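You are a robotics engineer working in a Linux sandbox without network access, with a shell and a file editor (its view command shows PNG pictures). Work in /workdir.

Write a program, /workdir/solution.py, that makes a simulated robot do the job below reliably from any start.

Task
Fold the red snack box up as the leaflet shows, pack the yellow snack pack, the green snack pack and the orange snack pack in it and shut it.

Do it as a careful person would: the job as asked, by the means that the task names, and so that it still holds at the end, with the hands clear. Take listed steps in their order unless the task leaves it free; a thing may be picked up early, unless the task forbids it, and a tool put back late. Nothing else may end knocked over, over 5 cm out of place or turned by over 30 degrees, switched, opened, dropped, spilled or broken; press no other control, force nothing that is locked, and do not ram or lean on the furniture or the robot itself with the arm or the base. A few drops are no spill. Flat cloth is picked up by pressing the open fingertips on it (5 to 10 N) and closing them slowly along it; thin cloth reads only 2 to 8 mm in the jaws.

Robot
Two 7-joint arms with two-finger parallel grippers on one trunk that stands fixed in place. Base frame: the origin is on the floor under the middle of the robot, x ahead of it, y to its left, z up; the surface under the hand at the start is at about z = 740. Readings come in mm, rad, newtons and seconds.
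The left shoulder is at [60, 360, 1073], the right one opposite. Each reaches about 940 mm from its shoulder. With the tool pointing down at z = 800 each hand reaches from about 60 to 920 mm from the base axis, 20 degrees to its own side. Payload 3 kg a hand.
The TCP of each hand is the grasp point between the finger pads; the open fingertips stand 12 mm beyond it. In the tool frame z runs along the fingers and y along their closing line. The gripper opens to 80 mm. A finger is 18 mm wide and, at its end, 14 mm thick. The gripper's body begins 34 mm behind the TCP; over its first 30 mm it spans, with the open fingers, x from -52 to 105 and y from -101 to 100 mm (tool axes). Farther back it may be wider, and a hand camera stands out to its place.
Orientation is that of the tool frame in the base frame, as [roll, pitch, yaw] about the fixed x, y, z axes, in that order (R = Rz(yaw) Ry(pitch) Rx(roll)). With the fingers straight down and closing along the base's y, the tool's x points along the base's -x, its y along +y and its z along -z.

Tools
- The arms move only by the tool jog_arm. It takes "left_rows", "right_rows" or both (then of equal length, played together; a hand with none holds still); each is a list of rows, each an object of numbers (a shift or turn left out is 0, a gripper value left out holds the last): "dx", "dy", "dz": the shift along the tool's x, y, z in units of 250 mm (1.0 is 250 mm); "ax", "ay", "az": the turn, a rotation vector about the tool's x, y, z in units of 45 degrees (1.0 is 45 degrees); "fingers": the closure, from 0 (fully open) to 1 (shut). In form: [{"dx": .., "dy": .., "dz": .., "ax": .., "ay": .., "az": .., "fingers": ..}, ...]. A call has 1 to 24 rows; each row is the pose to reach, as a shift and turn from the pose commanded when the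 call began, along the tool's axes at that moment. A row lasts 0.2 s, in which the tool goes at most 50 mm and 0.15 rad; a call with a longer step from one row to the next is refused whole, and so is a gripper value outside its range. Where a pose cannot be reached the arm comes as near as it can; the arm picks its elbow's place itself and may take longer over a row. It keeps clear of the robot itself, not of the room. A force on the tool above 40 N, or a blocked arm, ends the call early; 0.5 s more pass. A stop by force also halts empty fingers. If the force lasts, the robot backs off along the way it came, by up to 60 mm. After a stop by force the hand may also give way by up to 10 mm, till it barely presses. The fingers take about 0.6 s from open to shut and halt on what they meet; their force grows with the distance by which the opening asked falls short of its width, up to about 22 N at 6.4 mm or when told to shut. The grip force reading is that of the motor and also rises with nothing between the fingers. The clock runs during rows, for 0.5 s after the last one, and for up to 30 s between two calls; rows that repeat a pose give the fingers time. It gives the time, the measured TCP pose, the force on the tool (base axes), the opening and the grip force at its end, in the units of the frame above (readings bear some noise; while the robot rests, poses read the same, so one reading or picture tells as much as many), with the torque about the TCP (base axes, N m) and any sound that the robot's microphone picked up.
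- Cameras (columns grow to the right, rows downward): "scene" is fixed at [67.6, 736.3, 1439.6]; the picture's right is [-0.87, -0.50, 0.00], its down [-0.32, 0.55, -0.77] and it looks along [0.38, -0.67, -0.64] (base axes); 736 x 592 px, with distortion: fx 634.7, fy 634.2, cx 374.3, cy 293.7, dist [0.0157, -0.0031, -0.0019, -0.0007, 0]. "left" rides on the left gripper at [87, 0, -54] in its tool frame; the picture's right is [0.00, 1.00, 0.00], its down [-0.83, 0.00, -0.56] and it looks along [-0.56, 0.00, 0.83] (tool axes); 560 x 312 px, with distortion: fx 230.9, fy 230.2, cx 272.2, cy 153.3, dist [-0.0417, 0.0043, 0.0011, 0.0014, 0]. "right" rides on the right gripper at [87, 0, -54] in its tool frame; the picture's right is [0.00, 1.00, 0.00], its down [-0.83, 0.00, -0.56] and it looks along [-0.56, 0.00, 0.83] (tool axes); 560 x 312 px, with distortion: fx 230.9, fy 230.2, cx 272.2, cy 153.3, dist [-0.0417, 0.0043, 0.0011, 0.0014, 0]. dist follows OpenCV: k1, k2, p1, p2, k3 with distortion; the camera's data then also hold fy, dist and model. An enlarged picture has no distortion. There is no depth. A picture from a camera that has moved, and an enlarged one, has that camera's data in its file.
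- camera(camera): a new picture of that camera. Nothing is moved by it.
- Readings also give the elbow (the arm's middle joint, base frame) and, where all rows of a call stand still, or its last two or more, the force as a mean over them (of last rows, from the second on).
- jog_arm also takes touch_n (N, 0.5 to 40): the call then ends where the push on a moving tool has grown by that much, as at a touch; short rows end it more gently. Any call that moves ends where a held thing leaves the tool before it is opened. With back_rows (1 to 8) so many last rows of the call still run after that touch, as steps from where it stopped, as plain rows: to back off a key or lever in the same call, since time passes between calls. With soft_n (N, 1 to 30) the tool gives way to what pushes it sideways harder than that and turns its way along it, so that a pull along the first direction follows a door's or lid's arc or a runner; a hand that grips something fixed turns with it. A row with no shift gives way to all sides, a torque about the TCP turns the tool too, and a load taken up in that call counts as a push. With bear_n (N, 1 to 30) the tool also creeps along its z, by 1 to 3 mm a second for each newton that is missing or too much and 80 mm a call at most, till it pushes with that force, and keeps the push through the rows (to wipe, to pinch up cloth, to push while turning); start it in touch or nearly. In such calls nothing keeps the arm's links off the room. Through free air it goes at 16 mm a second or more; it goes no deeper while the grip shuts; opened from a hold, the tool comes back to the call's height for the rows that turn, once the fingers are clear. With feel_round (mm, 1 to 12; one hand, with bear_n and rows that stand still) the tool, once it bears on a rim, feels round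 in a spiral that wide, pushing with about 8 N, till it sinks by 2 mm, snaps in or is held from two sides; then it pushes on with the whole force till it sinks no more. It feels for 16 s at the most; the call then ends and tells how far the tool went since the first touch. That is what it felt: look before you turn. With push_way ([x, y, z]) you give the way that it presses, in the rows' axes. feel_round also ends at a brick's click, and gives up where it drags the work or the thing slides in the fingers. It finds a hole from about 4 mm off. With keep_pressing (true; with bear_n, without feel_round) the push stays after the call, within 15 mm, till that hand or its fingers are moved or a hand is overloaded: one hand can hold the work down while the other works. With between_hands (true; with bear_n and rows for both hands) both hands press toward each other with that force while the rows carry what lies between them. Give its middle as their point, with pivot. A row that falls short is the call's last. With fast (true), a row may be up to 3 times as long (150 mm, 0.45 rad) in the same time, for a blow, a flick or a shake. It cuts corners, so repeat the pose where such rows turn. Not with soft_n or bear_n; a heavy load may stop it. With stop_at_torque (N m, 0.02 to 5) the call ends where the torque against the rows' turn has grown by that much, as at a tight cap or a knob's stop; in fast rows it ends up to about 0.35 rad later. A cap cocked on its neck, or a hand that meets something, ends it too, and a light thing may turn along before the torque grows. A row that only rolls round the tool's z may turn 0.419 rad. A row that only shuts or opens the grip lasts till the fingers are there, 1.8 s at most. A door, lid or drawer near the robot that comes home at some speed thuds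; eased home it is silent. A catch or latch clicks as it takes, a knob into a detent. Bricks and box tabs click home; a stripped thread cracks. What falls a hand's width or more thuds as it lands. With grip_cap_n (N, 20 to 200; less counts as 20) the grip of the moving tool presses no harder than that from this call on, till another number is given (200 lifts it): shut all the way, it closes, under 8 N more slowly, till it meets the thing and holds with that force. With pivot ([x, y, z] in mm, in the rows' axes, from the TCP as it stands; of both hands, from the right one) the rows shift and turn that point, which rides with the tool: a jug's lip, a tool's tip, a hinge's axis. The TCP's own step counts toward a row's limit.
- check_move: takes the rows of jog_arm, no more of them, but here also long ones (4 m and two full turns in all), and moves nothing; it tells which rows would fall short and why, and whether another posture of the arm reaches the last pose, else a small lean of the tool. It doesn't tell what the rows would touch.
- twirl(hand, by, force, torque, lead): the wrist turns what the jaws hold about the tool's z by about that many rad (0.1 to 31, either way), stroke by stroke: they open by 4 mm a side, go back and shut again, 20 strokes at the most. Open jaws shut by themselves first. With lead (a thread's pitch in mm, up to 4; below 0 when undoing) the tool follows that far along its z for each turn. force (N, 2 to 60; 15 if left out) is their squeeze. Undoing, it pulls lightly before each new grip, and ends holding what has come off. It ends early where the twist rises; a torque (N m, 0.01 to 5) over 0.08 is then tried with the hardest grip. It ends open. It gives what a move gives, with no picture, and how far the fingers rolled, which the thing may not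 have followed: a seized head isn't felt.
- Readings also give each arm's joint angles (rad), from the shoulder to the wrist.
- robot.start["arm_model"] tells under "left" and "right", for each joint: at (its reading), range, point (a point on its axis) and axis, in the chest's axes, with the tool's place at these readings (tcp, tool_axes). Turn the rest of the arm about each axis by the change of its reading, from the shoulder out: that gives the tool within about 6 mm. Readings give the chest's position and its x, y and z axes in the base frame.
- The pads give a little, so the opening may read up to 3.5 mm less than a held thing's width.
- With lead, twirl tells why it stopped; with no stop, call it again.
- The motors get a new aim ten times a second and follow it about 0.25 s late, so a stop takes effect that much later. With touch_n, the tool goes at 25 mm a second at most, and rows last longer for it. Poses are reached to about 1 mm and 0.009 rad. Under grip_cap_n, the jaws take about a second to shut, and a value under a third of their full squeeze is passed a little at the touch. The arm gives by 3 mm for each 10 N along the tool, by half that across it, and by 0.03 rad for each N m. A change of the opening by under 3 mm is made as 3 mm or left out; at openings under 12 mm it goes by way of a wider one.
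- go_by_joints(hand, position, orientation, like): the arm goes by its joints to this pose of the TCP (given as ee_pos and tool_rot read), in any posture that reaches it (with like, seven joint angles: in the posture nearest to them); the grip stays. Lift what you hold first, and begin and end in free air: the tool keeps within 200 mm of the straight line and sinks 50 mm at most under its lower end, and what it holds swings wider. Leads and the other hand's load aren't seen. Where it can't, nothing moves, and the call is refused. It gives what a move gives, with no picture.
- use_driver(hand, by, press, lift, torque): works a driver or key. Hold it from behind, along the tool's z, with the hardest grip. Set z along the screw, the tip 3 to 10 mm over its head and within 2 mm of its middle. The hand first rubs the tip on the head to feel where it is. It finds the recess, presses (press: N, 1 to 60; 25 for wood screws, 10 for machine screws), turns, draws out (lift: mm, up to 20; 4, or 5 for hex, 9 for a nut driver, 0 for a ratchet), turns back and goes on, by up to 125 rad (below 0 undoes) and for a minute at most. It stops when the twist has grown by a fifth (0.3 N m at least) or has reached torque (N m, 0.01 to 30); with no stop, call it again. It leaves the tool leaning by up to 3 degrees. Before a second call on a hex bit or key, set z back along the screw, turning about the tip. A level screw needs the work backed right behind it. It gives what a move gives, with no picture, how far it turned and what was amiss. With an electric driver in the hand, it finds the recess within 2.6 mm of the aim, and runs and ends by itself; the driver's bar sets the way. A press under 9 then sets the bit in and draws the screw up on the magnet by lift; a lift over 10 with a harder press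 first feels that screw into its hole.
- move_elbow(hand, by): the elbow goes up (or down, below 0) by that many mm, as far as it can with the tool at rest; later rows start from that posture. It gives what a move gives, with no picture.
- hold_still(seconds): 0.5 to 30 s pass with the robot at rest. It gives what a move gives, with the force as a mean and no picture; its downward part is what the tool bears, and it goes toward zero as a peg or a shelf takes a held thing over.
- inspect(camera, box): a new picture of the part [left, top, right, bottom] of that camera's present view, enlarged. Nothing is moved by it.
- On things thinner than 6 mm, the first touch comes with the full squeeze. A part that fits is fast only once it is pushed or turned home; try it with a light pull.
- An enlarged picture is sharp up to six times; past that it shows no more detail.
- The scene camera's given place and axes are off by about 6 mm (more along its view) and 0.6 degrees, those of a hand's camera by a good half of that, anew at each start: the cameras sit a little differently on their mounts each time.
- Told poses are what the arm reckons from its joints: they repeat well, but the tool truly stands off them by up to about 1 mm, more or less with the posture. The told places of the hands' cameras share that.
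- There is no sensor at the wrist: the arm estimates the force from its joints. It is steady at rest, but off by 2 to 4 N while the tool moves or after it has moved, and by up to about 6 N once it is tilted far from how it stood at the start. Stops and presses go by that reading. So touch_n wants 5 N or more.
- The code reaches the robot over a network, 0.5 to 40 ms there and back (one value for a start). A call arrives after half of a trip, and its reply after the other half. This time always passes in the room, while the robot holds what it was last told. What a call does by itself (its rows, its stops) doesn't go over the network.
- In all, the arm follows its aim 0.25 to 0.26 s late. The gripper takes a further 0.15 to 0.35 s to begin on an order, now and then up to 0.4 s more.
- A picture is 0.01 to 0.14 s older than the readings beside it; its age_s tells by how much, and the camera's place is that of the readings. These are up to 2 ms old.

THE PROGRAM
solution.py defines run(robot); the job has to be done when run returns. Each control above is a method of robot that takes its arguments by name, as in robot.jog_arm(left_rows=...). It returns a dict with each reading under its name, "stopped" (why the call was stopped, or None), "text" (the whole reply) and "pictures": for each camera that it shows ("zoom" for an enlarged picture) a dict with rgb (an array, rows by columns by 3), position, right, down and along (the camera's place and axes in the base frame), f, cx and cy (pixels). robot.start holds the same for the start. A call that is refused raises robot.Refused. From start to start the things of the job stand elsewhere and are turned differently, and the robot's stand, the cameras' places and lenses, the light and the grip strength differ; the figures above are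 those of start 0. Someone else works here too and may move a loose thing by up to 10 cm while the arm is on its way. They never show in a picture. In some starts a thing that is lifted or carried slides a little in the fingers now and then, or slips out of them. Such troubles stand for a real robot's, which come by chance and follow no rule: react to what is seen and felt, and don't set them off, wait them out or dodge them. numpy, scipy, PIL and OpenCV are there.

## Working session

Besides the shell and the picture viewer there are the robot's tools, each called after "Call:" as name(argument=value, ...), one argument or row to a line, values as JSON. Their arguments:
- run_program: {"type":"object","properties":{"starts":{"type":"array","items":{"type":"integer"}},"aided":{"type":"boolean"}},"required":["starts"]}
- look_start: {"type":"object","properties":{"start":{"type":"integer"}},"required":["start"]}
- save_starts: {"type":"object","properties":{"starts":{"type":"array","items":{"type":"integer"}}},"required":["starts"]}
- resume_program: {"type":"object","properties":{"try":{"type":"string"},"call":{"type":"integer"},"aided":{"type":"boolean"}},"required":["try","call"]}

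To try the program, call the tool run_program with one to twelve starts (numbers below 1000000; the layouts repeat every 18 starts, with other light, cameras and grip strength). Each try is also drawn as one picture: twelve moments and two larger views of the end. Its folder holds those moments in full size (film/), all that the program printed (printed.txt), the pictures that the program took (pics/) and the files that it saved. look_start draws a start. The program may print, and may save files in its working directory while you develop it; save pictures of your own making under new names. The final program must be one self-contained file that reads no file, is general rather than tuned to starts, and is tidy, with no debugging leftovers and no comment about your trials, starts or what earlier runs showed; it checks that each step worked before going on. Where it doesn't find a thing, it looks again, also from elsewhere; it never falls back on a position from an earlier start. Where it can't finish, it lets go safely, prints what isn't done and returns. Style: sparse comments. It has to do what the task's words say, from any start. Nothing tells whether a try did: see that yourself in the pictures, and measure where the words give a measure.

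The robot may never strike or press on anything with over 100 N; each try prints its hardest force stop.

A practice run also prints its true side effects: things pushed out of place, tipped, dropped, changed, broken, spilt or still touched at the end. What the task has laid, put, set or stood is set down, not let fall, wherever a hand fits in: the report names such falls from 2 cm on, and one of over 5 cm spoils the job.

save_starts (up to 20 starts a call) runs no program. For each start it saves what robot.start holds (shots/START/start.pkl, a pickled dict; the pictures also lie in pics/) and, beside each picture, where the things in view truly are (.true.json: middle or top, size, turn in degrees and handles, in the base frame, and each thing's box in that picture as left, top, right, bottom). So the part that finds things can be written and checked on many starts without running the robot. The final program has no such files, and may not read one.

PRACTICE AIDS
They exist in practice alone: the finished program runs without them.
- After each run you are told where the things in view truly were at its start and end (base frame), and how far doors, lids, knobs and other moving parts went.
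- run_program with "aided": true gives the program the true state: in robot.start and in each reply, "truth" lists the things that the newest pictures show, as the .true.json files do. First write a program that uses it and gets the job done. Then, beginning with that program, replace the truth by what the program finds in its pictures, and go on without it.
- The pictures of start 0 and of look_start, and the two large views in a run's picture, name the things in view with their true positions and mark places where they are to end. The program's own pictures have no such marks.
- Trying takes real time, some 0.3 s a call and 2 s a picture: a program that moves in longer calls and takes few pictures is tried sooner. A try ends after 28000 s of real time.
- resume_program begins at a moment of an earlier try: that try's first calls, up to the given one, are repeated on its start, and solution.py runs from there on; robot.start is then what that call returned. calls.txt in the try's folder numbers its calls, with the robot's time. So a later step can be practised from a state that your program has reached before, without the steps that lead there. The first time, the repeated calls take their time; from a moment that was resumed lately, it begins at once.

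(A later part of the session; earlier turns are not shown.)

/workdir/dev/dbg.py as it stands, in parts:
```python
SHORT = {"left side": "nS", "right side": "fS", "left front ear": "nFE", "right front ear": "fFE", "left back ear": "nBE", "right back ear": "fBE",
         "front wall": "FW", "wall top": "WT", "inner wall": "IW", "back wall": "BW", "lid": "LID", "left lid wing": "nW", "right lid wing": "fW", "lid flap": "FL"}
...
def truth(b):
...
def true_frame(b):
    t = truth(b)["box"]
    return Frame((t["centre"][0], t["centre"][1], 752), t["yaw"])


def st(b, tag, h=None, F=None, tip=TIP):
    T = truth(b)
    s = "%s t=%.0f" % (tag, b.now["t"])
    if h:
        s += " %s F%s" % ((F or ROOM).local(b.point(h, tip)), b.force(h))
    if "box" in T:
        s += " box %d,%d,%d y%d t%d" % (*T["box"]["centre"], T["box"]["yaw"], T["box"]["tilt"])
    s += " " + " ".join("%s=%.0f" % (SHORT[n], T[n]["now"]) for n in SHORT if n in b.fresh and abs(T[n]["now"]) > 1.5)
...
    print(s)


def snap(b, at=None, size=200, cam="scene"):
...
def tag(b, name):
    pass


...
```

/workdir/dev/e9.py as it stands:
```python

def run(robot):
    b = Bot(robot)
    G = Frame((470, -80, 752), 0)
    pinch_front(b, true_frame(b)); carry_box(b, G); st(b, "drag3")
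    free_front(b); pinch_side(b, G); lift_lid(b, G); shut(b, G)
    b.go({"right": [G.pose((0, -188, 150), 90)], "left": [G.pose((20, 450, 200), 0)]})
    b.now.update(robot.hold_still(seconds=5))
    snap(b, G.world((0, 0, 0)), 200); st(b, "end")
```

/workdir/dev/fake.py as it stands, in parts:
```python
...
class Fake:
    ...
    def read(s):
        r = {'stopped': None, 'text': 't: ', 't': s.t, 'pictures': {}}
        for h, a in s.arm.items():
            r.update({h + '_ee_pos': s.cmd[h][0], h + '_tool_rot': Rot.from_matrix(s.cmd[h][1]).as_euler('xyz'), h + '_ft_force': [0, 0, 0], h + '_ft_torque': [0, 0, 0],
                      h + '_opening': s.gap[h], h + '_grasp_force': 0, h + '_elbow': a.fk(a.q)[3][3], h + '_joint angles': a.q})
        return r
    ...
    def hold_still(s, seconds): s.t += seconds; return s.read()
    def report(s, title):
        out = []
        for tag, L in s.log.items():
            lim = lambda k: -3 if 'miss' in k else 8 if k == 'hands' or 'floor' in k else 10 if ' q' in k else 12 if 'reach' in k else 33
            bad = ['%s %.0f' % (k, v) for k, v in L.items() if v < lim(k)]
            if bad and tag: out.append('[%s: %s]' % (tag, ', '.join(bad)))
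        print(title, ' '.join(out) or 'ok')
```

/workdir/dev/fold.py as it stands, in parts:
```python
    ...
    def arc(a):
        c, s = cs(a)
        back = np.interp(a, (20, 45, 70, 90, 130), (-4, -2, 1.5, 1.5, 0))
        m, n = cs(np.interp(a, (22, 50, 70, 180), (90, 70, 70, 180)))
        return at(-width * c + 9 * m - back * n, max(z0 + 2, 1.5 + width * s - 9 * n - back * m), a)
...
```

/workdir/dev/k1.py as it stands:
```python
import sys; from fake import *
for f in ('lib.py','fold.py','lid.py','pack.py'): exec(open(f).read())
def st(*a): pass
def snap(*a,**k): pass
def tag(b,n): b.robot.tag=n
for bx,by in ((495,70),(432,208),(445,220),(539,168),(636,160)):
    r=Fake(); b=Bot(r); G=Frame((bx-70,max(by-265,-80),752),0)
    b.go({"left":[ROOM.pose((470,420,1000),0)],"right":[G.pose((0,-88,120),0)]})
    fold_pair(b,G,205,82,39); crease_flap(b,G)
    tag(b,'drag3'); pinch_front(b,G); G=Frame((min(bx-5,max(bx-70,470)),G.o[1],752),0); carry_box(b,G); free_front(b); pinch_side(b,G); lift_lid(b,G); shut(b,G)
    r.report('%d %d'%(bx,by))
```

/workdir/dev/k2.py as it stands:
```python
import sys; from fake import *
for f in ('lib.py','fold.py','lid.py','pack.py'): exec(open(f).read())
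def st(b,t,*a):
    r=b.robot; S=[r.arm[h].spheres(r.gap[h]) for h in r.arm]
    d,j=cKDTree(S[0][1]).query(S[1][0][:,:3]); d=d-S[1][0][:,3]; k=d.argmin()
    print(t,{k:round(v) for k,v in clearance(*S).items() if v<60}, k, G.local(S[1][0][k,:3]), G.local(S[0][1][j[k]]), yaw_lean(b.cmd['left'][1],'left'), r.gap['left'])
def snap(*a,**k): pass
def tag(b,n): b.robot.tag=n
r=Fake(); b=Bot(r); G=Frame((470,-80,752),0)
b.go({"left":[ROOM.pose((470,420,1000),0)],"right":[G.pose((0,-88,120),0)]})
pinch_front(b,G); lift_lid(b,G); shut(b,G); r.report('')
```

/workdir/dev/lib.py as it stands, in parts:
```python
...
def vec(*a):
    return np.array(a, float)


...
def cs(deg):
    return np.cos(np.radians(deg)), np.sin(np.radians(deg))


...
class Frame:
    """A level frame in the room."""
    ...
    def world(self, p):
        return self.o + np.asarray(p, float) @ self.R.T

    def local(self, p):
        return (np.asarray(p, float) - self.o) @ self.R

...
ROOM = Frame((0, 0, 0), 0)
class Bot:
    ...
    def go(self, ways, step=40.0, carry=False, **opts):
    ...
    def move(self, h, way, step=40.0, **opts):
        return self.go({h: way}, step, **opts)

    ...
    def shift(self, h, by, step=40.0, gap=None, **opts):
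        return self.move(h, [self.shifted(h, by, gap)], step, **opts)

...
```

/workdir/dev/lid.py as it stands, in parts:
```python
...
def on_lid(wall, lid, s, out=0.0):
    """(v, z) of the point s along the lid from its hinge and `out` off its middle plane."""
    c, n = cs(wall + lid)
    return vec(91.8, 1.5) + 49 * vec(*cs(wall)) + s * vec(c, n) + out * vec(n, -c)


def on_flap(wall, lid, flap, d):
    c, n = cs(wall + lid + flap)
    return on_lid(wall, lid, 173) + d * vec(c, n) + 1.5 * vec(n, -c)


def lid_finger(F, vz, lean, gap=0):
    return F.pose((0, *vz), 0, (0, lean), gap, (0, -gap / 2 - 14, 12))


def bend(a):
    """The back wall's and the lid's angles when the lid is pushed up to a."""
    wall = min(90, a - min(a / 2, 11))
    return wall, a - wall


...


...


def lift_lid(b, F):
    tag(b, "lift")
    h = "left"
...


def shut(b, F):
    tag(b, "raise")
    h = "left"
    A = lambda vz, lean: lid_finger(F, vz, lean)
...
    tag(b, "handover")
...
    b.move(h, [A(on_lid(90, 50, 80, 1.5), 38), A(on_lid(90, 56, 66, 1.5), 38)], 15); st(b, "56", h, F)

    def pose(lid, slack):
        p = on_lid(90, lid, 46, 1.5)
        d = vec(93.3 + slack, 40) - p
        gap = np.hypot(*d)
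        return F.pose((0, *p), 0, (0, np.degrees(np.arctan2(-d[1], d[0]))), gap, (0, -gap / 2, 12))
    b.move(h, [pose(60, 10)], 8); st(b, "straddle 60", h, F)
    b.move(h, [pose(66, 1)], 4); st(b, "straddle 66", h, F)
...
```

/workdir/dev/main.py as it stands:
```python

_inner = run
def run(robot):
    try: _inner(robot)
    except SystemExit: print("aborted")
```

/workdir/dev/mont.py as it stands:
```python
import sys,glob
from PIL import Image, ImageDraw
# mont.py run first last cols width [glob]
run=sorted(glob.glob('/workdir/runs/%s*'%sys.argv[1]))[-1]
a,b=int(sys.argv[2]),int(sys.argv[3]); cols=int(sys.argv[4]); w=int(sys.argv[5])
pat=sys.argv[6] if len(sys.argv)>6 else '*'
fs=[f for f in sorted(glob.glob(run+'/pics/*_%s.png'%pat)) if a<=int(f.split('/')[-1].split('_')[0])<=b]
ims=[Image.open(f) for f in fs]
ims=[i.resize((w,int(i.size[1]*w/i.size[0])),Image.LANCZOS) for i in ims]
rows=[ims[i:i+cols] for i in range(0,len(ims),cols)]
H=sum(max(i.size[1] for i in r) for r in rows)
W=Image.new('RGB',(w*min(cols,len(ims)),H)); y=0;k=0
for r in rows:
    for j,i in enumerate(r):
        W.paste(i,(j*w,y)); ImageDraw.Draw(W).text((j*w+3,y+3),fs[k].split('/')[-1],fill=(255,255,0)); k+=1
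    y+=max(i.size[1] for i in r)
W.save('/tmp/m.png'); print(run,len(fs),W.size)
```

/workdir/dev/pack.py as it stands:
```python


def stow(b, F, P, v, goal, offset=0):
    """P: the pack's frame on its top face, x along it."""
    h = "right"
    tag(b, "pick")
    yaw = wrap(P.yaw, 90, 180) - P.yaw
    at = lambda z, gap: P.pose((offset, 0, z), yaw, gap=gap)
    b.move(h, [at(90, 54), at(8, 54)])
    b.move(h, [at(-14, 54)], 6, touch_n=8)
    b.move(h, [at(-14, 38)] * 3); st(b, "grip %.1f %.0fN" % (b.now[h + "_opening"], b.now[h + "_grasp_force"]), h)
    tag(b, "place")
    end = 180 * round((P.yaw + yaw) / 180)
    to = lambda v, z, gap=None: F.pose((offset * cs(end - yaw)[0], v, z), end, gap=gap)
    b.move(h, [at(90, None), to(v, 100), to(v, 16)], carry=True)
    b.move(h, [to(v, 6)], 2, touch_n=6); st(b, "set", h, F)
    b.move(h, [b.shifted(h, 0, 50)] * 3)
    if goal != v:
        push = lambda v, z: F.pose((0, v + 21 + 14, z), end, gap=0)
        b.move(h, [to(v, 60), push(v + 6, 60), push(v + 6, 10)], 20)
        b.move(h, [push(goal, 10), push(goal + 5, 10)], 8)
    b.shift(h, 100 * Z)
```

View /tmp/m.png

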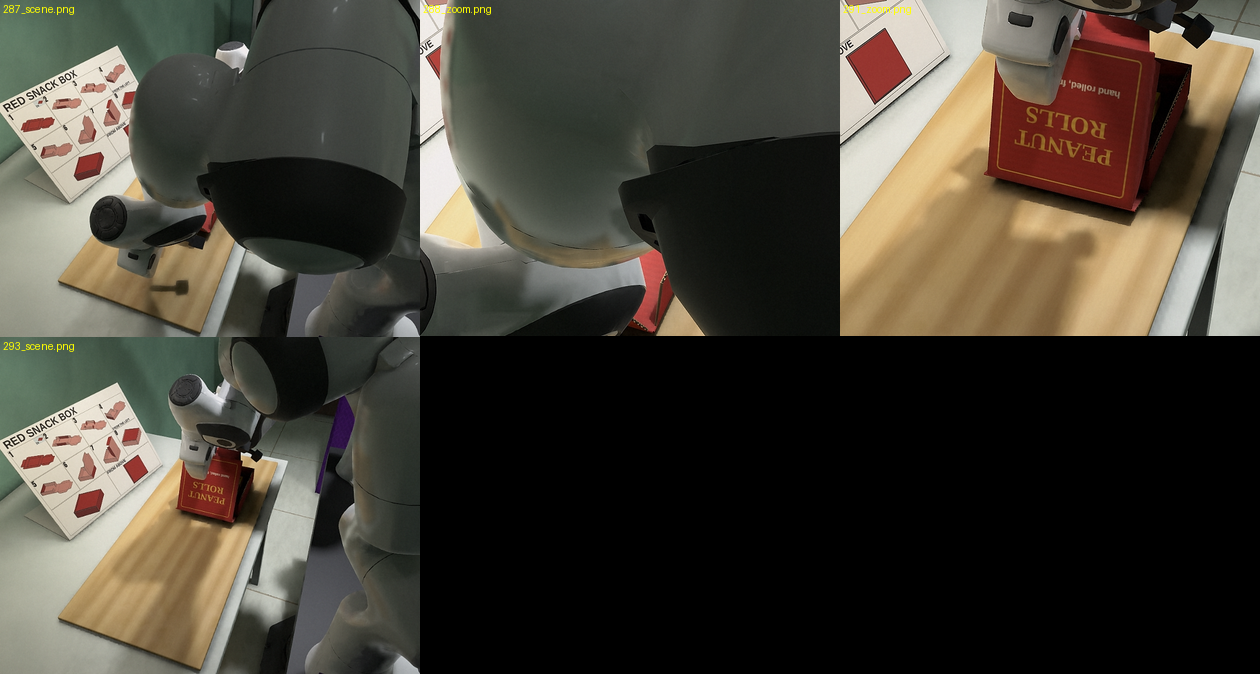

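```bash
cd /workdir/dev
python3 - <<'E'
s=open('lid.py').read()
a=s.index("def lift_lid("); b=s.index("    b.move(h, [A(on_lid(90, 50, 80, 1.5), 38)")
s=s[:a]+'''def pinch_side(b, F):
    at = lambda z, gap=20: F.pose((-86.5, -45, z), 90, (0, -30), gap)
    b.move("right", [at(110), at(62)])
    b.move("right", [at(34)], 15)
    b.move("right", [at(34, 0)] * 3)


def free_side(b, F):
    at = lambda v, z: F.pose((-86.5, v, z), 90, (0, -30), 16)
    b.move("right", [at(-45, 34)] * 3)
    b.move("right", [at(-62, 64), at(-170, 90)], 25)


def lift_lid(b, F):
    tag(b, "lift")
    h = "left"
    A = lambda vz, a: F.pose((0, *vz), -90, (0, np.interp(a, (0, 20, 103), (22, 10, -8))), 0, (-9, 0, 12))
    on = lambda a: A(on_flap(*bend(a), 71, 23), a)
    b.move(h, [A((365, 100), 0), A((345, 24), 0)], 25)
    b.move(h, [A(on_flap(0, 0, 55, 23) + (6, 0), 0), A(on_flap(0, 0, 73, 23), 0)], 4); st(b, "on flap", h, F)
    b.move(h, [on(a) for a in (2, 4, 8, 12, 16, 22, 28, 34, 40, 46, 52, 58, 64, 70)]); st(b, "70", h, F)
    b.move(h, [on(a) for a in np.linspace(76, 104, 6)]); st(b, "104", h, F)
    snap(b, F.world((0, 50, 100)), 220)
    b.now.update(b.robot.hold_still(seconds=2))
    b.move(h, [on(a) for a in np.linspace(98, 62, 6)]); st(b, "back", h, F)
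    b.move(h, [A(on_lid(*bend(58), 225), 58), A(on_lid(*bend(50), 290), 50)], 15); st(b, "dropped")


def shut(b, F):
    tag(b, "raise")
    h = "left"
    A = lambda vz, lean: lid_finger(F, vz, lean)
    face = lambda a: A(on_lid(*bend(a), np.interp(a, (35, 70), (156, 148)), 1.5), np.interp(a, (35, 60, 100), (65, 55, 38)))
    b.move(h, [A((400, 220), 40), A((380, 120), 65), face(33)], 30); st(b, "under", h, F)
    b.move(h, [face(a) for a in range(38, 70, 5)]); st(b, "68", h, F)
    b.move(h, [face(a) for a in range(73, 104, 5)]); st(b, "103", h, F)
    b.move(h, [A(on_lid(90, a, s, 1.5), 38) for a, s in ((18, 148), (24, 144), (30, 136), (35, 124))], 15); st(b, "35", h, F)
    snap(b, F.world((0, 50, 100)), 220)
    tag(b, "handover")
    free_side(b, F); st(b, "free")
    b.move("right", [F.pose((0, -200, 130), 90, (0, -25), 0)])
    b.move(h, [A(on_lid(90, a, s, 1.5), 38) for a, s in ((39, 112), (44, 95))], 15); st(b, "44", h, F)
'''+s[b:]
open('lid.py','w').write(s)
s=open('dbg.py').read()
s=s.replace('''    print(s)

''','''    if "lid" in b.fresh and "back wall" not in b.fresh and "box" in T:
        p = true_frame(b).local(T["lid"]["centre"]); L = T["lid"]["now"]
        s += " bw~%.0f" % (np.degrees(np.arctan2(p[2] - 1.5, p[1] - 91.8) - np.arctan2(86.5 * cs(L)[1], 49 + 86.5 * cs(L)[0])))
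    print(s)

''',1)
open('dbg.py','w').write(s)
E
sed -i 's/carry_box(b,G); lift_lid(b,G)/carry_box(b,G); free_front(b); pinch_side(b,G); lift_lid(b,G)/' k1.py
sed -i 's/^    lift_lid(b, G); shut/    free_front(b); pinch_side(b, G); lift_lid(b, G); shut/' e9.py
sed -i "s/else 12 if 'reach' in k else 25/else 12 if 'reach' in k else 33/" fake.py
python3 k1.py;  ./build.sh lib.py dbg.py fold.py lid.py pack.py e9.py main.py
```

```text
495 70 [lift: Rarm-Lhand -0] [raise: Rarm-Lhand 4] [handover: Rarm-Lhand 7]
432 208 [near: R q7 9] [flap: L q4 10] [lift: arms 30, Rarm-Lhand -5] [raise: Rarm-Lhand 0] [handover: Rarm-Lhand 4, R q4 4]
445 220 [lift: arms 33, Rarm-Lhand -1] [raise: Rarm-Lhand 3] [handover: Rarm-Lhand 6, R q4 7]
539 168 [lift: Rarm-Lhand -0] [raise: Rarm-Lhand 4] [handover: Rarm-Lhand 7]
636 160 [lift: Rarm-Lhand 1] [raise: Rarm-Lhand 22] [handover: Rarm-Lhand 24]
```

```bash
cd /workdir/dev && sed -i 's/^pinch_front(b,G); lift_lid/pinch_side(b,G); lift_lid/' k2.py && sed -i "s/yaw_lean(b.cmd\['left'\]\[1\],'left'), r.gap\['left'\])/np.degrees(r.arm['right'].q).round(), G.local(r.arm['right'].fk(r.arm['right'].q)[3][4]))/" k2.py && python3 k2.py | head -12
```

```text
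on flap {} 64 [-67.2 -54.1 281.5] [-25.1 319.9 132.8] [  34.   13.    0.  151.   96.   24. -148.] [-133.3  -89.8  260.8]
70 {} 64 [-67.2 -54.1 281.5] [-25.  115.3 289.1] [  34.   13.    0.  151.   96.   24. -148.] [-133.3  -89.8  260.8]
104 {'arms': 29, 'Rarm-Lhand': -1} 64 [-67.2 -54.1 281.5] [-25.5 -24.9 282.8] [  34.   13.    0.  151.   96.   24. -148.] [-133.3  -89.8  260.8]
back {} 64 [-67.2 -54.1 281.5] [-25.  147.3 278.8] [  34.   13.    0.  151.   96.   24. -148.] [-133.3  -89.8  260.8]
dropped {} 64 [-67.2 -54.1 281.5] [-25.2 276.1 303. ] [  34.   13.    0.  151.   96.   24. -148.] [-133.3  -89.8  260.8]
under {} 64 [-67.2 -54.1 281.5] [-28.  273.8 201.9] [  34.   13.    0.  151.   96.   24. -148.] [-133.3  -89.8  260.8]
68 {} 64 [-67.2 -54.1 281.5] [-28.  157.5 276.4] [  34.   13.    0.  151.   96.   24. -148.] [-133.3  -89.8  260.8]
103 {'Rarm-Lhand': 32} 64 [-67.2 -54.1 281.5] [-28.   19.7 284.8] [  34.   13.    0.  151.   96.   24. -148.] [-133.3  -89.8  260.8]
35 {'Rarm-Lhand': 13} 64 [-67.2 -54.1 281.5] [-28.2 -11.4 251.2] [  34.   13.    0.  151.   96.   24. -148.] [-133.3  -89.8  260.8]
free {} 64 [ -85.2 -177.7  338.5] [-28.2 -18.2 242.5] [  12.   -4.   -0.  163.   67.   32. -139.] [-144.1 -221.9  312.9]
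44 {} 64 [ -31.5 -189.8  376.4] [-28.3   0.4 227. ] [   5.   -2.    0.  152.   45.   37. -123.] [ -73.9 -249.1  348.7]
56 {} 64 [ -31.5 -189.8  376.4] [-28.   24.8 213.1] [   5.   -2.    0.  152.   45.   37. -123.] [ -73.9 -249.1  348.7]
```

```bash
cd /workdir/dev && python3 - <<'E'
s=open('lid.py').read()
s=s.replace("90, (0, -30), gap)","90, (0, -RL), gap)").replace("90, (0, -30), 16)","90, (0, -RL), 16)")
s=s.replace('''    A = lambda vz, a: F.pose((0, *vz), -90, (0, np.interp(a, (0, 20, 103), (22, 10, -8))), 0, (-9, 0, 12))
    on = lambda a: A(on_flap(*bend(a), 71, 23), a)''','''    A = lambda vz, a: F.pose((UO, *vz), -90, (0, 22), 0, (-9, 0, 12))
    on = lambda a: A(on_flap(*bend(a), 71, 27) + (0, 18 * max(0, cs(a - 87)[1])), a)''')
s=s.replace("on_flap(0, 0, 55, 23)","on_flap(0, 0, 55, 27)").replace("on_flap(0, 0, 73, 23)","on_flap(0, 0, 72, 27)").replace("A((345, 24), 0)","A((348, 26), 0)")
s=s.replace('''def lid_finger(F, vz, lean, gap=0):
    return F.pose((0, *vz),''','''RL, UO = 15, 30


def lid_finger(F, vz, lean, gap=0):
    return F.pose((UO, *vz),''')
s=s.replace("return F.pose((0, *p), 0, (0, np.degrees","return F.pose((UO, *p), 0, (0, np.degrees")
open('lid.py','w').write(s)
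E
cat > k3.py <<'E'
import sys; from fake import *
for f in ('lib.py','fold.py','lid.py','pack.py'): exec(open(f).read())
def st(*a): pass
def snap(*a,**k): pass
def tag(b,n): b.robot.tag=n
for RL,UO in ((10,0),(10,30),(20,0),(20,30),(30,30),(45,30)):
  for x,y in ((470,-80),(430,100),(566,-80)):
    r=Fake(); b=Bot(r); G=Frame((x,y,752),0)
    b.go({"left":[ROOM.pose((470,420,1000),0)],"right":[G.pose((0,-88,120),0)]})
    pinch_side(b,G); lift_lid(b,G); shut(b,G)
    r.report('RL %d UO %d at %d %d'%(RL,UO,x,y))
E
python3 k3.py
```

```text
RL 10 UO 0 at 470 -80 [lift: Rarm-Lhand 10] [raise: Rarm-Lhand 28] [handover: R q4 7]
RL 10 UO 0 at 430 100 ok
RL 10 UO 0 at 566 -80 [lift: Rarm-Lhand 26]
RL 10 UO 30 at 470 -80 [handover: R q4 7]
RL 10 UO 30 at 430 100 ok
RL 10 UO 30 at 566 -80 ok
RL 20 UO 0 at 470 -80 [lift: Rarm-Lhand -19] [raise: Rarm-Lhand 23] [handover: Rarm-Lhand 24, R q4 9]
RL 20 UO 0 at 430 100 [lift: Rarm-Lhand 23]
RL 20 UO 0 at 566 -80 [lift: Rarm-Lhand -6]
RL 20 UO 30 at 470 -80 [lift: Rarm-Lhand -7] [handover: R q4 9]
RL 20 UO 30 at 430 100 ok
RL 20 UO 30 at 566 -80 [lift: Rarm-Lhand 15]
RL 30 UO 30 at 470 -80 [lift: Rarm-Lhand 25] [raise: Rarm-Lhand 30]
RL 30 UO 30 at 430 100 [lift: Rarm-Lhand 28]
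RL 30 UO 30 at 566 -80 [lift: Rarm-Lhand 26]
RL 45 UO 30 at 470 -80 [lift: R floor -5] [raise: R floor -5] [handover: R floor -5]
RL 45 UO 30 at 430 100 [lift: R floor -5] [raise: R floor -5] [handover: R floor -5]
RL 45 UO 30 at 566 -80 [lift: R floor -5] [raise: R floor -5] [handover: R floor -5]
```

```bash
cd /workdir/dev && python3 - <<'E'
s=open('lid.py').read()
s=s.replace("RL, UO = 15, 30","RL, UO = 10, 30").replace("(-86.5, -45, z)","(-86.5, -62, z)").replace("[at(-45, 34)] * 3","[at(-62, 34)] * 3").replace("[at(-62, 64), at(-170, 90)]","[at(-66, 62), at(-150, 80)]")
s=s.replace("((18, 148), (24, 144), (30, 136), (35, 124))], 15); st(b, \"35\"","((18, 148), (23, 144), (28, 138))], 15); st(b, \"28\"").replace("((39, 112), (44, 95))","((33, 126), (39, 112), (44, 95))")
s=s.replace('''b.move("right", [F.pose((0, -200, 130), 90, (0, -25), 0)])''','''b.move("right", [F.pose((0, -180, 110), 90, (0, -25), 0)])''')
open('lid.py','w').write(s)
E
sed -i 's/^for RL,UO in .*/for RL,UO in ((10,30),):/' k3.py; python3 k3.py; ./build.sh lib.py dbg.py fold.py lid.py pack.py e9.py main.py
```

```text
RL 10 UO 30 at 470 -80 [handover: R q4 8]
RL 10 UO 30 at 430 100 ok
RL 10 UO 30 at 566 -80 ok
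```

Call:
resume_program(
  try="039_start4",
  call=225,
  aided=true,
)

```text
start 4: the program ran to its end; ended at 512 s after 44 calls; force stops 0; side effects: none; picture: runs/042_start4/film.png
truly, at the start (base frame, mm): red snack box middle [495.0, 63.0, 753.0], turned 0.0 degrees; yellow snack pack middle [547.0, -252.0, 762.0], turned 86.0 degrees; red snack box inside top [495.0, 65.0, 755.0], turned 0.0 degrees; green snack pack middle [651.0, -264.0, 762.0], turned 78.0 degrees; orange snack pack middle [365.0, -304.0, 762.0], turned 155.0 degrees; red snack box left side middle [384.0, 63.0, 753.0], turned to 0.0 degrees (shut 90.0, open 0.0); order box board middle [495.0, 70.0, 746.0], turned -90.0 degrees; red snack box left back ear middle [384.0, 179.0, 753.0], turned to 0.0 degrees (shut 90.0, open 0.0); red snack box left front ear middle [384.0, -54.0, 753.0], turned to -0.0 degrees (shut 90.0, open 0.0); red snack box inner wall middle [495.0, -108.0, 753.0], turned to 0.0 degrees (shut 90.0, open 0.0); red snack box back wall middle [495.0, 180.0, 753.0], turned to -0.0 degrees (shut 90.0, open 0.0); red snack box front wall middle [495.0, -53.0, 753.0], turned to -0.0 degrees (shut 90.0, open 0.0); red snack box wall top middle [495.0, -81.0, 753.0], turned to -0.0 degrees (shut 90.0, open 0.0); red snack box right side middle [606.0, 64.0, 753.0], turned to 0.0 degrees (shut 90.0, open 0.0); red snack box left lid wing middle [394.0, 294.0, 753.0], turned to 0.0 degrees (shut 90.0, open 0.0); red snack box right back ear middle [606.0, 179.0, 753.0], turned to 0.0 degrees (shut 90.0, open 0.0)
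truly, at the end (base frame, mm): red snack box middle [470.0, -80.0, 753.0], turned 0.0 degrees; yellow snack pack middle [471.0, -123.0, 765.0], turned 0.0 degrees; red snack box inside top [470.0, -79.0, 755.0], turned 0.0 degrees; green snack pack middle [470.0, -80.0, 765.0], turned 0.0 degrees; orange snack pack middle [471.0, -34.0, 765.0], turned 180.0 degrees; red snack box wall top middle [470.0, -169.0, 802.0], turned to 92.0 degrees (shut 90.0, open 0.0); red snack box front wall middle [470.0, -172.0, 778.0], turned to 89.4 degrees (shut 90.0, open 0.0); red snack box inner wall middle [470.0, -165.0, 778.0], turned to 87.2 degrees (shut 90.0, open 0.0); red snack box right front ear middle [527.0, -169.0, 778.0], turned to 89.6 degrees (shut 90.0, open 0.0); red snack box left front ear middle [413.0, -169.0, 778.0], turned to 89.6 degrees (shut 90.0, open 0.0); red snack box lid flap middle [469.0, 244.0, 771.0], turned to 58.5 degrees (shut 90.0, open 0.0); red snack box right side middle [556.0, -80.0, 778.0], turned to 89.9 degrees (shut 90.0, open 0.0); red snack box left side middle [383.0, -81.0, 778.0], turned to 89.6 degrees (shut 90.0, open 0.0); red snack box right lid wing middle [550.0, 150.0, 773.0], turned to 93.9 degrees (shut 90.0, open 0.0); red snack box lid middle [469.0, 147.0, 753.0], turned to 0.0 degrees (shut 90.0, open 0.0); red snack box left lid wing middle [388.0, 150.0, 773.0], turned to 91.8 degrees (shut 90.0, open 0.0)
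truly, parts that move: red snack box left side turns from 90 (shut) to 0 (open) degrees: 0 at the start, 0 to 90 on the way, 89.6 at the end; red snack box left back ear turns from 90 (shut) to 0 (open) degrees: 0 at the start, 0 to 88.9 on the way, 88.9 at the end; red snack box left front ear turns from 90 (shut) to 0 (open) degrees: -0 at the start, -0 to 89.6 on the way, 89.6 at the end; red snack box inner wall turns from 90 (shut) to 0 (open) degrees: 0 at the start, 0 to 87.4 on the way, 87.2 at the end; red snack box back wall turns from 90 (shut) to 0 (open) degrees: -0 at the start, -0.1 to 0.1 on the way, -0 at the end; red snack box front wall turns from 90 (shut) to 0 (open) degrees: -0 at the start, -0 to 89.5 on the way, 89.4 at the end; red snack box wall top turns from 90 (shut) to 0 (open) degrees: -0 at the start, -0 to 93.1 on the way, 92 at the end; red snack box right side turns from 90 (shut) to 0 (open) degrees: 0 at the start, 0 to 89.9 on the way, 89.9 at the end
4
back t=467 [ 29.5 194.7 209.9] F[-1.5  1.2 -1.5] box 470,-80,754 y0 t0 nS=90 fS=90 fFE=90 nBE=89 fBE=89 FW=89 WT=92 IW=87 fW=94
   elbow t=469 left swing -13 at [  65.  292. 1392.]
dropped t=469 box 470,-80,753 y0 t0 nS=90 fS=90 fFE=90 nBE=89 fBE=89 FW=89 WT=92 IW=87 FL=58
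   elbow t=474 left swing 16 at [ 248.  458. 1321.]
under t=474 [ 30.7 274.8  90.4] F[-0.7  0.3 -0.3] box 470,-80,754 y0 t0 nS=90 fFE=90 nBE=89 FW=89 WT=92 IW=87 nW=92 fW=94 FL=58 bw~0
68 t=476 [ 29.7 184.1 168.7] F[-3.2  0.9 -0.3] box 470,-80,754 y0 t0 nS=90 fS=90 fFE=90 nBE=89 fBE=89 FW=89 WT=92 IW=87 fW=94 bw~0
103 t=478 [ 29.3  71.2 186.4] F[-2.   0.8 -0.3] box 470,-80,754 y0 t0 nS=90 fS=90 fFE=90 nBE=89 fBE=89 FW=89 WT=92 IW=87 fW=94
28 t=479 [ 30.   39.4 164. ] F[-2.9  1.3 -0.6] box 470,-80,754 y0 t0 nS=90 fS=90 fFE=90 nBE=89 fBE=89 FW=89 WT=92 IW=87 fW=94
   elbow t=482 right swing 3 at [ 129. -361. 1392.]
free t=482 box 470,-80,753 y0 t0 nS=90 fS=90 fFE=90 nBE=89 fBE=89 FW=89 WT=92 IW=87 fW=94
44 t=485 [ 29.3  37.7 111.4] F[-1.6 -1.  -0.5] box 470,-80,753 y0 t0 nS=90 fS=90 fFE=90 nBE=89 fBE=89 FW=89 WT=92 IW=87 fW=94
56 t=487 [29.6 48.9 80.2] F[-1.4 -0.4 -1. ] box 470,-80,753 y0 t0 nS=90 fS=90 fFE=90 nBE=89 fBE=89 FW=89 WT=92 IW=87 fW=94
straddle 60 t=488 [30.4 79.  56.9] F[-1.8  0.   0. ] box 470,-80,753 y0 t0 nS=90 fS=90 fFE=90 nBE=89 fBE=89 FW=89 WT=92 IW=87
straddle 66 t=489 [29.8 72.5 55.6] F[-1.3  2.  -1.6] box 470,-80,753 y0 t0 nS=90 fS=90 fFE=90 nBE=89 fBE=89 FW=89 WT=92 IW=87
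   elbow t=493 right swing -18 at [ 142. -241. 1366.]
flap in t=493 [  0.3 -80.8  98.6] F[-1.4 -0.1 -0.2] box 470,-80,753 y0 t0 nS=90 fS=90 nFE=90 nBE=89 fBE=89 FW=89 WT=92 IW=87
tucked t=495 [ -0.1 -89.2  57.6] F[-1.4 -0.1 -0.1] box 470,-80,753 y0 t0 nS=90 fS=90 nFE=90 nBE=89 fBE=89 FW=89 WT=92 IW=87
off t=497 [ -0.3 -63.5 101. ] F[ 0.8 -1.  -0.3] box 470,-80,753 y0 t0 nS=90 fS=90 nFE=90 nBE=89 fBE=89 FW=89 WT=92 IW=87
88 t=499 [ -0.  -60.6  61.2] F[-0.7  0.6 -0.8] box 470,-80,753 y0 t0 nS=90 fS=90 nFE=90 nBE=89 fBE=89 FW=89 WT=92 IW=87
home t=501 [  0.3 -60.7  49.6] F[ 0.2  0.5 -0.4] box 470,-80,753 y0 t0 nS=90 fS=90 nFE=90 nBE=89 fBE=89 FW=89 WT=92 IW=87
left off t=502 box 470,-80,753 y0 t0 nS=90 fS=90 nFE=90 nBE=89 fBE=89 FW=89 WT=92 IW=87 fW=94
right off t=504 box 470,-80,753 y0 t0 nS=90 fS=90 nFE=90 fBE=89 FW=89 WT=92 IW=87 nW=92 fW=94 bw~-0
   elbow t=506 right swing 8 at [ 120. -393. 1392.]
end t=512 box 470,-80,753 y0 t0 nS=90 fS=90 nFE=90 fFE=90 FW=89 WT=92 IW=87 nW=92 fW=94 FL=58 bw~-0
```

```bash
cd /workdir && head -12 runs/042_start4/printed.txt; head -12 runs/041_start4/printed.txt | cut -c1-200
```

```text
   elbow t=439 left swing -20 at [  44.  249. 1380.]
   elbow t=441 right swing -21 at [ 149. -190. 1337.]
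drag3 t=443 box 469,-80,754 y0 t0 nS=90 fS=90 nBE=89 fBE=89 FW=90 WT=93 IW=87 nW=92 FL=58
   elbow t=455 left swing 13 at [ 250.  426. 1331.]
on flap t=457 [ 31.1 332.5  23.7] F[-0.8 -1.5 -0.9] box 470,-81,753 y0 t0 nS=90 fS=90 nBE=89 FW=89 WT=92 IW=87 nW=92 fW=94 FL=68 bw~-0
70 t=461 [ 29.5 164.  221.3] F[-1.8  0.6 -1.1] box 470,-80,754 y0 t0 nS=90 fS=90 nBE=89 fBE=89 FW=89 WT=92 IW=87 fW=94
104 t=462 [ 29.3  31.5 223.5] F[-1.1 -0.5 -1.7] box 470,-80,754 y0 t0 nS=90 fS=90 nBE=89 fBE=89 FW=89 WT=92 IW=87 nW=92 fW=94
back t=467 [ 29.5 194.7 209.9] F[-1.5  1.2 -1.5] box 470,-80,754 y0 t0 nS=90 fS=90 fFE=90 nBE=89 fBE=89 FW=89 WT=92 IW=87 fW=94
   elbow t=469 left swing -13 at [  65.  292. 1392.]
dropped t=469 box 470,-80,753 y0 t0 nS=90 fS=90 fFE=90 nBE=89 fBE=89 FW=89 WT=92 IW=87 FL=58
   elbow t=474 left swing 16 at [ 248.  458. 1321.]
under t=474 [ 30.7 274.8  90.4] F[-0.7  0.3 -0.3] box 470,-80,754 y0 t0 nS=90 fFE=90 nBE=89 FW=89 WT=92 IW=87 nW=92 fW=94 FL=58 bw~0
   elbow t=439 left swing -20 at [  44.  249. 1380.]
   elbow t=440 right swing -20 at [ 150. -192. 1338.]
drag3 t=443 box 469,-80,754 y0 t0 nS=90 fS=90 nBE=89 fBE=89 FW=90 WT=93 IW=87 nW=92 FL=58
   elbow t=446 left swing 13 at [ 240.  429. 1337.]
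on flap t=448 [  0.8 336.   18.3] F[-0.3 -0.2 -0.6] box 469,-81,754 y0 t0 nS=90 fS=90 nBE=89 fBE=89 FW=90 WT=93 IW=87 nW=92 fW=94 FL=69
68 t=451 [  0.  178.4 211. ] F[-0.6  0.9  0. ] box 468,-80,753 y0 t0 nS=90 fS=90 nBE=89 fBE=89 FW=90 WT=93 IW=87 LID=15 nW=92 fW=94 FL=75
dropped t=455 box 469,-80,754 y0 t0 nS=90 fS=90 nBE=89 fBE=89 FW=90 WT=93 IW=87 LID=-3 nW=92 fW=94 FL=58
58 t=460 [  1.  223.7 165.7] F[-1.5  3.9  3.7] box 469,-83,753 y0 t0 nS=90 fS=90 nBE=89 fBE=89 FW=90 WT=93 IW=87 LID=42 nW=92 fW=94 FL=90
102 t=462 [ -0.5  73.4 190. ] F[-2.5  1.   2.1] box 468,-80,754 y0 t0 nS=90 fS=90 nBE=90 fBE=97 FW=90 WT=93 IW=87 LID=87 nW=92 fW=94 FL=65
   ! t=463.5 left hand out of reach, approached as far as the arm can: row 3 (row 3: the arm would meet the other arm; short by 8.0 mm and 0.0 rad)
ABORT t=464 box 468,-81,753 y0 t0 nS=90 fS=90 nBE=131 fBE=130 FW=90 WT=93 IW=87 LID=91 nW=102 fW=103 FL=65
aborted
```

```bash
cd /workdir/dev && sed -n '226,240p' ../runs/042_start4/calls.txt && cat > e10.py <<'E'

def run(robot):
    b = Bot(robot)
    F = Frame((470, -80, 752), 0); h = "left"
    A = lambda vz, a: F.pose((UO, *vz), -90, (0, 22), 0, (-9, 0, 12))
    for fl, d in ((71, 27), (80, 25)):
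        on = lambda a: A(on_flap(*bend(a), fl, d), a)
        b.move(h, [A((365, 100), 0), A((348, 26), 0)], 25)
        b.move(h, [A(on_flap(0, 0, 55, d) + (6, 0), 0), on(0)], 4); st(b, "on flap", h, F, (-9, 0, 12))
        for a in (2, 4, 8, 12, 16, 22) + ((30, 40) if fl > 75 else ()):
            b.move(h, [on(a)]); st(b, "%d %s" % (a, on_flap(*bend(a), fl, d)), h, F, (-9, 0, 12))
        if fl > 75: break
        b.shift(h, 50 * Y)
    snap(b, cam="left")
E
./build.sh lib.py dbg.py fold.py lid.py pack.py e10.py main.py
```

```text
226 439.4 s jog_arm
227 440.6 s jog_arm
228 442.1 s jog_arm
229 443.2 s jog_arm
230 444.7 s jog_arm
231 445.4 s jog_arm
232 449.0 s jog_arm
233 449.9 s jog_arm
234 451.4 s jog_arm
235 455.4 s jog_arm
236 457.3 s jog_arm
237 460.6 s jog_arm
238 462.4 s jog_arm
239 462.4 s camera
240 462.4 s inspect
```

Call:
resume_program(
  try="042_start4",
  call=234,
  aided=true,
)

```text
start 4: the program ran to its end; ended at 472 s after 20 calls; force stops 0; side effects: order left side is still touched; picture: runs/043_start4/film.png
truly, at the start (base frame, mm): red snack box middle [495.0, 63.0, 753.0], turned 0.0 degrees; yellow snack pack middle [547.0, -252.0, 762.0], turned 86.0 degrees; red snack box inside top [495.0, 65.0, 755.0], turned 0.0 degrees; green snack pack middle [651.0, -264.0, 762.0], turned 78.0 degrees; orange snack pack middle [365.0, -304.0, 762.0], turned 155.0 degrees; red snack box left side middle [384.0, 63.0, 753.0], turned to 0.0 degrees (shut 90.0, open 0.0); order box board middle [495.0, 70.0, 746.0], turned -90.0 degrees; red snack box left back ear middle [384.0, 179.0, 753.0], turned to 0.0 degrees (shut 90.0, open 0.0); red snack box left front ear middle [384.0, -54.0, 753.0], turned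 to -0.0 degrees (shut 90.0, open 0.0); red snack box inner wall middle [495.0, -108.0, 753.0], turned to 0.0 degrees (shut 90.0, open 0.0); red snack box back wall middle [495.0, 180.0, 753.0], turned to -0.0 degrees (shut 90.0, open 0.0); red snack box front wall middle [495.0, -53.0, 753.0], turned to -0.0 degrees (shut 90.0, open 0.0); red snack box wall top middle [495.0, -81.0, 753.0], turned to -0.0 degrees (shut 90.0, open 0.0); red snack box right side middle [606.0, 64.0, 753.0], turned to 0.0 degrees (shut 90.0, open 0.0); red snack box left lid wing middle [394.0, 294.0, 753.0], turned to 0.0 degrees (shut 90.0, open 0.0); red snack box right back ear middle [606.0, 179.0, 753.0], turned to 0.0 degrees (shut 90.0, open 0.0)
truly, at the end (base frame, mm): red snack box middle [470.0, -80.0, 754.0], turned 0.0 degrees; yellow snack pack middle [471.0, -123.0, 765.0], turned 0.0 degrees; red snack box inside top [470.0, -79.0, 755.0], turned 0.0 degrees; green snack pack middle [471.0, -81.0, 765.0], turned 0.0 degrees; orange snack pack middle [471.0, -34.0, 765.0], turned 179.0 degrees; red snack box left side middle [383.0, -80.0, 778.0], turned to 89.6 degrees (shut 90.0, open 0.0); red snack box wall top middle [470.0, -169.0, 802.0], turned to 92.0 degrees (shut 90.0, open 0.0); red snack box inner wall middle [470.0, -165.0, 778.0], turned to 87.2 degrees (shut 90.0, open 0.0); red snack box front wall middle [470.0, -172.0, 778.0], turned to 89.4 degrees (shut 90.0, open 0.0); red snack box left back ear middle [411.0, 8.0, 778.0], turned to 88.9 degrees (shut 90.0, open 0.0); red snack box right lid wing middle [551.0, 150.0, 773.0], turned to 93.9 degrees (shut 90.0, open 0.0); red snack box lid flap middle [470.0, 244.0, 771.0], turned to 58.5 degrees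 (shut 90.0, open 0.0); red snack box lid middle [470.0, 147.0, 754.0], turned to 0.0 degrees (shut 90.0, open 0.0); red snack box right side middle [557.0, -81.0, 778.0], turned to 89.9 degrees (shut 90.0, open 0.0); red snack box left lid wing middle [389.0, 150.0, 773.0], turned to 91.8 degrees (shut 90.0, open 0.0); red snack box back wall middle [470.0, 36.0, 754.0], turned to -0.1 degrees (shut 90.0, open 0.0)
truly, parts that move: red snack box left side turns from 90 (shut) to 0 (open) degrees: 0 at the start, 0 to 90 on the way, 89.6 at the end; red snack box left back ear turns from 90 (shut) to 0 (open) degrees: 0 at the start, 0 to 88.9 on the way, 88.9 at the end; red snack box left front ear turns from 90 (shut) to 0 (open) degrees: -0 at the start, -0 to -0 on the way, -0 at the end; red snack box inner wall turns from 90 (shut) to 0 (open) degrees: 0 at the start, 0 to 87.4 on the way, 87.2 at the end; red snack box back wall turns from 90 (shut) to 0 (open) degrees: -0 at the start, -0.1 to 0.1 on the way, -0.1 at the end; red snack box front wall turns from 90 (shut) to 0 (open) degrees: -0 at the start, -0 to 89.5 on the way, 89.4 at the end; red snack box wall top turns from 90 (shut) to 0 (open) degrees: -0 at the start, -0 to 93.1 on the way, 92 at the end; red snack box right side turns from 90 (shut) to 0 (open) degrees: 0 at the start, 0 to 89.9 on the way, 89.9 at the end
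on flap t=457 [ 30.6 324.2  26.6] F[-0.6 -1.3 -0.6] box 470,-81,753 y0 t0 nS=90 fS=90 nBE=89 FW=89 WT=92 IW=87 nW=92 fW=94 FL=68 bw~-0
2 [323.   33.8] t=458 [ 30.8 324.   33.7] F[-0.2 -0.8 -1.4] box 470,-81,754 y0 t0 nS=90 fS=90 nBE=89 FW=89 WT=92 IW=87 nW=92 fW=94 FL=67 bw~1
4 [321.8  41. ] t=459 [ 31.2 322.6  40.7] F[-2.6 -0.3 -2.4] box 470,-81,754 y0 t0 nS=90 fS=90 nBE=89 FW=89 WT=92 IW=87 LID=2 nW=92 fW=94 FL=66 bw~2
8 [318.6  55.2] t=459 [ 30.4 318.8  54.9] F[-1.4  0.4 -1.3] box 470,-81,754 y0 t0 nS=90 fS=90 nBE=89 FW=89 WT=92 IW=87 LID=4 nW=92 fW=94 FL=66 bw~4
12 [314.5  69.2] t=460 [ 30.3 315.2  68.8] F[-0.5 -0.3 -1.3] box 470,-81,754 y0 t0 nS=90 fS=90 nBE=89 FW=89 WT=92 IW=87 LID=6 nW=92 fW=94 FL=66 bw~6
16 [309.5  82.9] t=461 [ 30.7 310.7  82.9] F[-2.   2.5 -1.4] box 470,-81,754 y0 t0 nS=90 fS=90 nBE=89 FW=89 WT=92 IW=87 LID=8 nW=92 fW=94 FL=69 bw~8
22 [300.4 102.7] t=462 [ 30.1 301.2 102. ] F[-0.6 -0.5 -1.7] box 470,-80,754 y0 t0 nS=90 fS=90 nBE=89 FW=89 WT=92 IW=87 nW=92 fW=94 FL=59 bw~0
on flap t=466 [ 31.5 319.9  25.7] F[-1.3  2.  -2.8] box 470,-81,754 y0 t0 nS=90 fS=90 nBE=89 FW=89 WT=92 IW=87 LID=2 nW=92 fW=94 FL=66 bw~1
2 [318.7  32.9] t=467 [ 31.2 319.2  32.2] F[ 0.1  1.8 -1.6] box 470,-81,754 y0 t0 nS=90 fS=90 nBE=89 FW=89 WT=92 IW=87 LID=2 nW=92 fW=94 FL=65 bw~2
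4 [317.5  40. ] t=468 [ 30.6 317.9  39.8] F[-0.4  0.1 -1.9] box 470,-81,754 y0 t0 nS=90 fS=90 nBE=89 FW=89 WT=92 IW=87 LID=3 nW=92 fW=94 FL=65 bw~4
8 [314.4  53.9] t=469 [ 30.8 315.3  53.1] F[-1.7  1.2 -2. ] box 470,-81,754 y0 t0 nS=90 fS=90 nBE=89 FW=89 WT=92 IW=87 LID=5 nW=92 fW=94 FL=64 bw~5
12 [310.4  67.6] t=469 [ 31.  310.5  67.8] F[-0.1  1.6 -2. ] box 470,-81,754 y0 t0 nS=90 fS=90 nBE=89 FW=89 WT=92 IW=87 LID=7 nW=92 fW=94 FL=64 bw~8
16 [305.5  81. ] t=470 [ 30.7 306.7  80.4] F[-1.8  1.2 -1.3] box 470,-81,754 y0 t0 nS=90 fS=90 nBE=89 FW=89 WT=92 IW=87 LID=9 nW=92 fW=94 FL=64 bw~9
22 [296.6 100.4] t=471 [ 30.5 297.6  99.7] F[-0.6  2.1  0.8] box 471,-81,754 y0 t0 nS=90 fS=90 nBE=89 FW=89 WT=92 IW=87 LID=12 nW=92 fW=94 FL=65 bw~12
30 [280.8 128. ] t=472 [ 30.4 281.3 127.4] F[-1.1  0.5 -1.8] box 470,-81,754 y0 t0 nS=90 fS=90 nBE=89 FW=89 WT=92 IW=87 nW=92 fW=94 FL=60 bw~0
40 [256.  158.9] t=472 [ 30.  256.3 158.6] F[-1.6  0.3 -1.8] box 470,-80,754 y0 t0 nS=90 fS=90 nBE=89 FW=89 WT=92 IW=87 nW=92 fW=94 FL=58
```

```bash
cd /workdir && sed -e 's/nS=90 //;s/fS=90 //;s/.[BF]E=[89][09] //g;s/FW=89 //;s/WT=92 //;s/IW=87 //' runs/043_start4/printed.txt; python3 dev/mont.py 043_start4 280 400 2 560 left
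```

```text
on flap t=457 [ 30.6 324.2  26.6] F[-0.6 -1.3 -0.6] box 470,-81,753 y0 t0 nW=92 fW=94 FL=68 bw~-0
2 [323.   33.8] t=458 [ 30.8 324.   33.7] F[-0.2 -0.8 -1.4] box 470,-81,754 y0 t0 nW=92 fW=94 FL=67 bw~1
4 [321.8  41. ] t=459 [ 31.2 322.6  40.7] F[-2.6 -0.3 -2.4] box 470,-81,754 y0 t0 LID=2 nW=92 fW=94 FL=66 bw~2
8 [318.6  55.2] t=459 [ 30.4 318.8  54.9] F[-1.4  0.4 -1.3] box 470,-81,754 y0 t0 LID=4 nW=92 fW=94 FL=66 bw~4
12 [314.5  69.2] t=460 [ 30.3 315.2  68.8] F[-0.5 -0.3 -1.3] box 470,-81,754 y0 t0 LID=6 nW=92 fW=94 FL=66 bw~6
16 [309.5  82.9] t=461 [ 30.7 310.7  82.9] F[-2.   2.5 -1.4] box 470,-81,754 y0 t0 LID=8 nW=92 fW=94 FL=69 bw~8
22 [300.4 102.7] t=462 [ 30.1 301.2 102. ] F[-0.6 -0.5 -1.7] box 470,-80,754 y0 t0 nW=92 fW=94 FL=59 bw~0
on flap t=466 [ 31.5 319.9  25.7] F[-1.3  2.  -2.8] box 470,-81,754 y0 t0 LID=2 nW=92 fW=94 FL=66 bw~1
2 [318.7  32.9] t=467 [ 31.2 319.2  32.2] F[ 0.1  1.8 -1.6] box 470,-81,754 y0 t0 LID=2 nW=92 fW=94 FL=65 bw~2
4 [317.5  40. ] t=468 [ 30.6 317.9  39.8] F[-0.4  0.1 -1.9] box 470,-81,754 y0 t0 LID=3 nW=92 fW=94 FL=65 bw~4
8 [314.4  53.9] t=469 [ 30.8 315.3  53.1] F[-1.7  1.2 -2. ] box 470,-81,754 y0 t0 LID=5 nW=92 fW=94 FL=64 bw~5
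12 [310.4  67.6] t=469 [ 31.  310.5  67.8] F[-0.1  1.6 -2. ] box 470,-81,754 y0 t0 LID=7 nW=92 fW=94 FL=64 bw~8
16 [305.5  81. ] t=470 [ 30.7 306.7  80.4] F[-1.8  1.2 -1.3] box 470,-81,754 y0 t0 LID=9 nW=92 fW=94 FL=64 bw~9
22 [296.6 100.4] t=471 [ 30.5 297.6  99.7] F[-0.6  2.1  0.8] box 471,-81,754 y0 t0 LID=12 nW=92 fW=94 FL=65 bw~12
30 [280.8 128. ] t=472 [ 30.4 281.3 127.4] F[-1.1  0.5 -1.8] box 470,-81,754 y0 t0 nW=92 fW=94 FL=60 bw~0
40 [256.  158.9] t=472 [ 30.  256.3 158.6] F[-1.6  0.3 -1.8] box 470,-80,754 y0 t0 nW=92 fW=94 FL=58
/workdir/runs/043_start4 1 (560, 312)
```

```bash
cd /workdir/dev
python3 - <<'E'
s=open('lid.py').read()
a=s.index("def lift_lid("); b=s.index("def shut(")
s=s[:a]+'''def lift_lid(b, F):
    tag(b, "lift")
    h = "left"

    def at(a, lean, d=18, gap=0):
        lid = min(a / 2, 9)
        return F.pose((UO, *(on_lid(a - lid, lid, 173) + d * vec(*cs(90 - lean)))), 0, (0, lean), gap)
    b.move(h, [at(0, 25, 110, 24), at(0, 25, 50, 24)])
    b.move(h, [at(0, 25, 18, 24)], 10)
    b.move(h, [at(0, 25)] * 3); st(b, "pinched %.1f" % b.now["left_opening"], h, F)
    lean = lambda a: np.interp(a, (0, 50, 98), (25, TL, TL))
    b.move(h, [at(a, lean(a)) for a in (2, 5, 10, 16, 22, 28, 34, 40, 46)]); st(b, "46", h, F)
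    b.move(h, [at(a, lean(a)) for a in np.linspace(52, 98, 9)]); st(b, "98", h, F)
    snap(b, F.world((0, 50, 100)), 220)
    b.now.update(b.robot.hold_still(seconds=2))
    b.move(h, [at(a, np.interp(a, (50, 80), (-30, TL))) for a in np.linspace(92, 50, 8)]); st(b, "back", h, F)
    b.move(h, [at(50, -30, 18, 30)] * 3); st(b, "open", h, F)
    b.move(h, [at(50, -30, 70, 30)], 20); st(b, "dropped")


'''+s[b:]
s=s.replace("RL, UO = 10, 30","RL, UO, TL = 10, 30, -10")
s=s.replace("[A((400, 220), 40), A((380, 120), 65), face(33)]","[A((330, 270), 10), A((400, 220), 40), A((380, 120), 65), face(33)]")
open('lid.py','w').write(s)
E
sed -i 's/^for RL,UO in .*/for RL,UO,TL in ((10,30,0),(10,30,-10),(10,45,-15)):/' k3.py; python3 k3.py
cat > e10.py <<'E'

def run(robot):
    b = Bot(robot)
    G = Frame((470, -80, 752), 0)
    lift_lid(b, G); shut(b, G)
    b.go({"right": [G.pose((0, -188, 150), 90)], "left": [G.pose((20, 450, 200), 0)]})
    b.now.update(robot.hold_still(seconds=5))
    snap(b, G.world((0, 0, 0)), 200); st(b, "end")
E
python3 - <<'E'
s=open('/workdir/dev/dbg.py').read()
s=s.replace('''if n in b.fresh and abs(T[n]["now"]) > 1.5)''','''if n in b.fresh and (abs(T[n]["now"] - L0.get(n, 0)) > 1.5 or tag == "end"))
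    L0.update({n: T[n]["now"] for n in SHORT if n in b.fresh and abs(T[n]["now"] - L0.get(n, 0)) > 1.5})''').replace("    T = truth(b)\n    s = \"%s t=","    T = truth(b); L0 = b.__dict__.setdefault('L0', {})\n    s = \"%s t=")
open('/workdir/dev/dbg.py','w').write(s)
E
./build.sh lib.py dbg.py fold.py lid.py pack.py e10.py main.py
```

```text
RL 10 UO 30 at 470 -80 [handover: R q4 8]
RL 10 UO 30 at 430 100 ok
RL 10 UO 30 at 566 -80 ok
RL 10 UO 30 at 470 -80 [lift: Rarm-Lhand 33] [handover: R q4 8]
RL 10 UO 30 at 430 100 ok
RL 10 UO 30 at 566 -80 ok
RL 10 UO 45 at 470 -80 [handover: R q4 8]
RL 10 UO 45 at 430 100 ok
RL 10 UO 45 at 566 -80 ok
```

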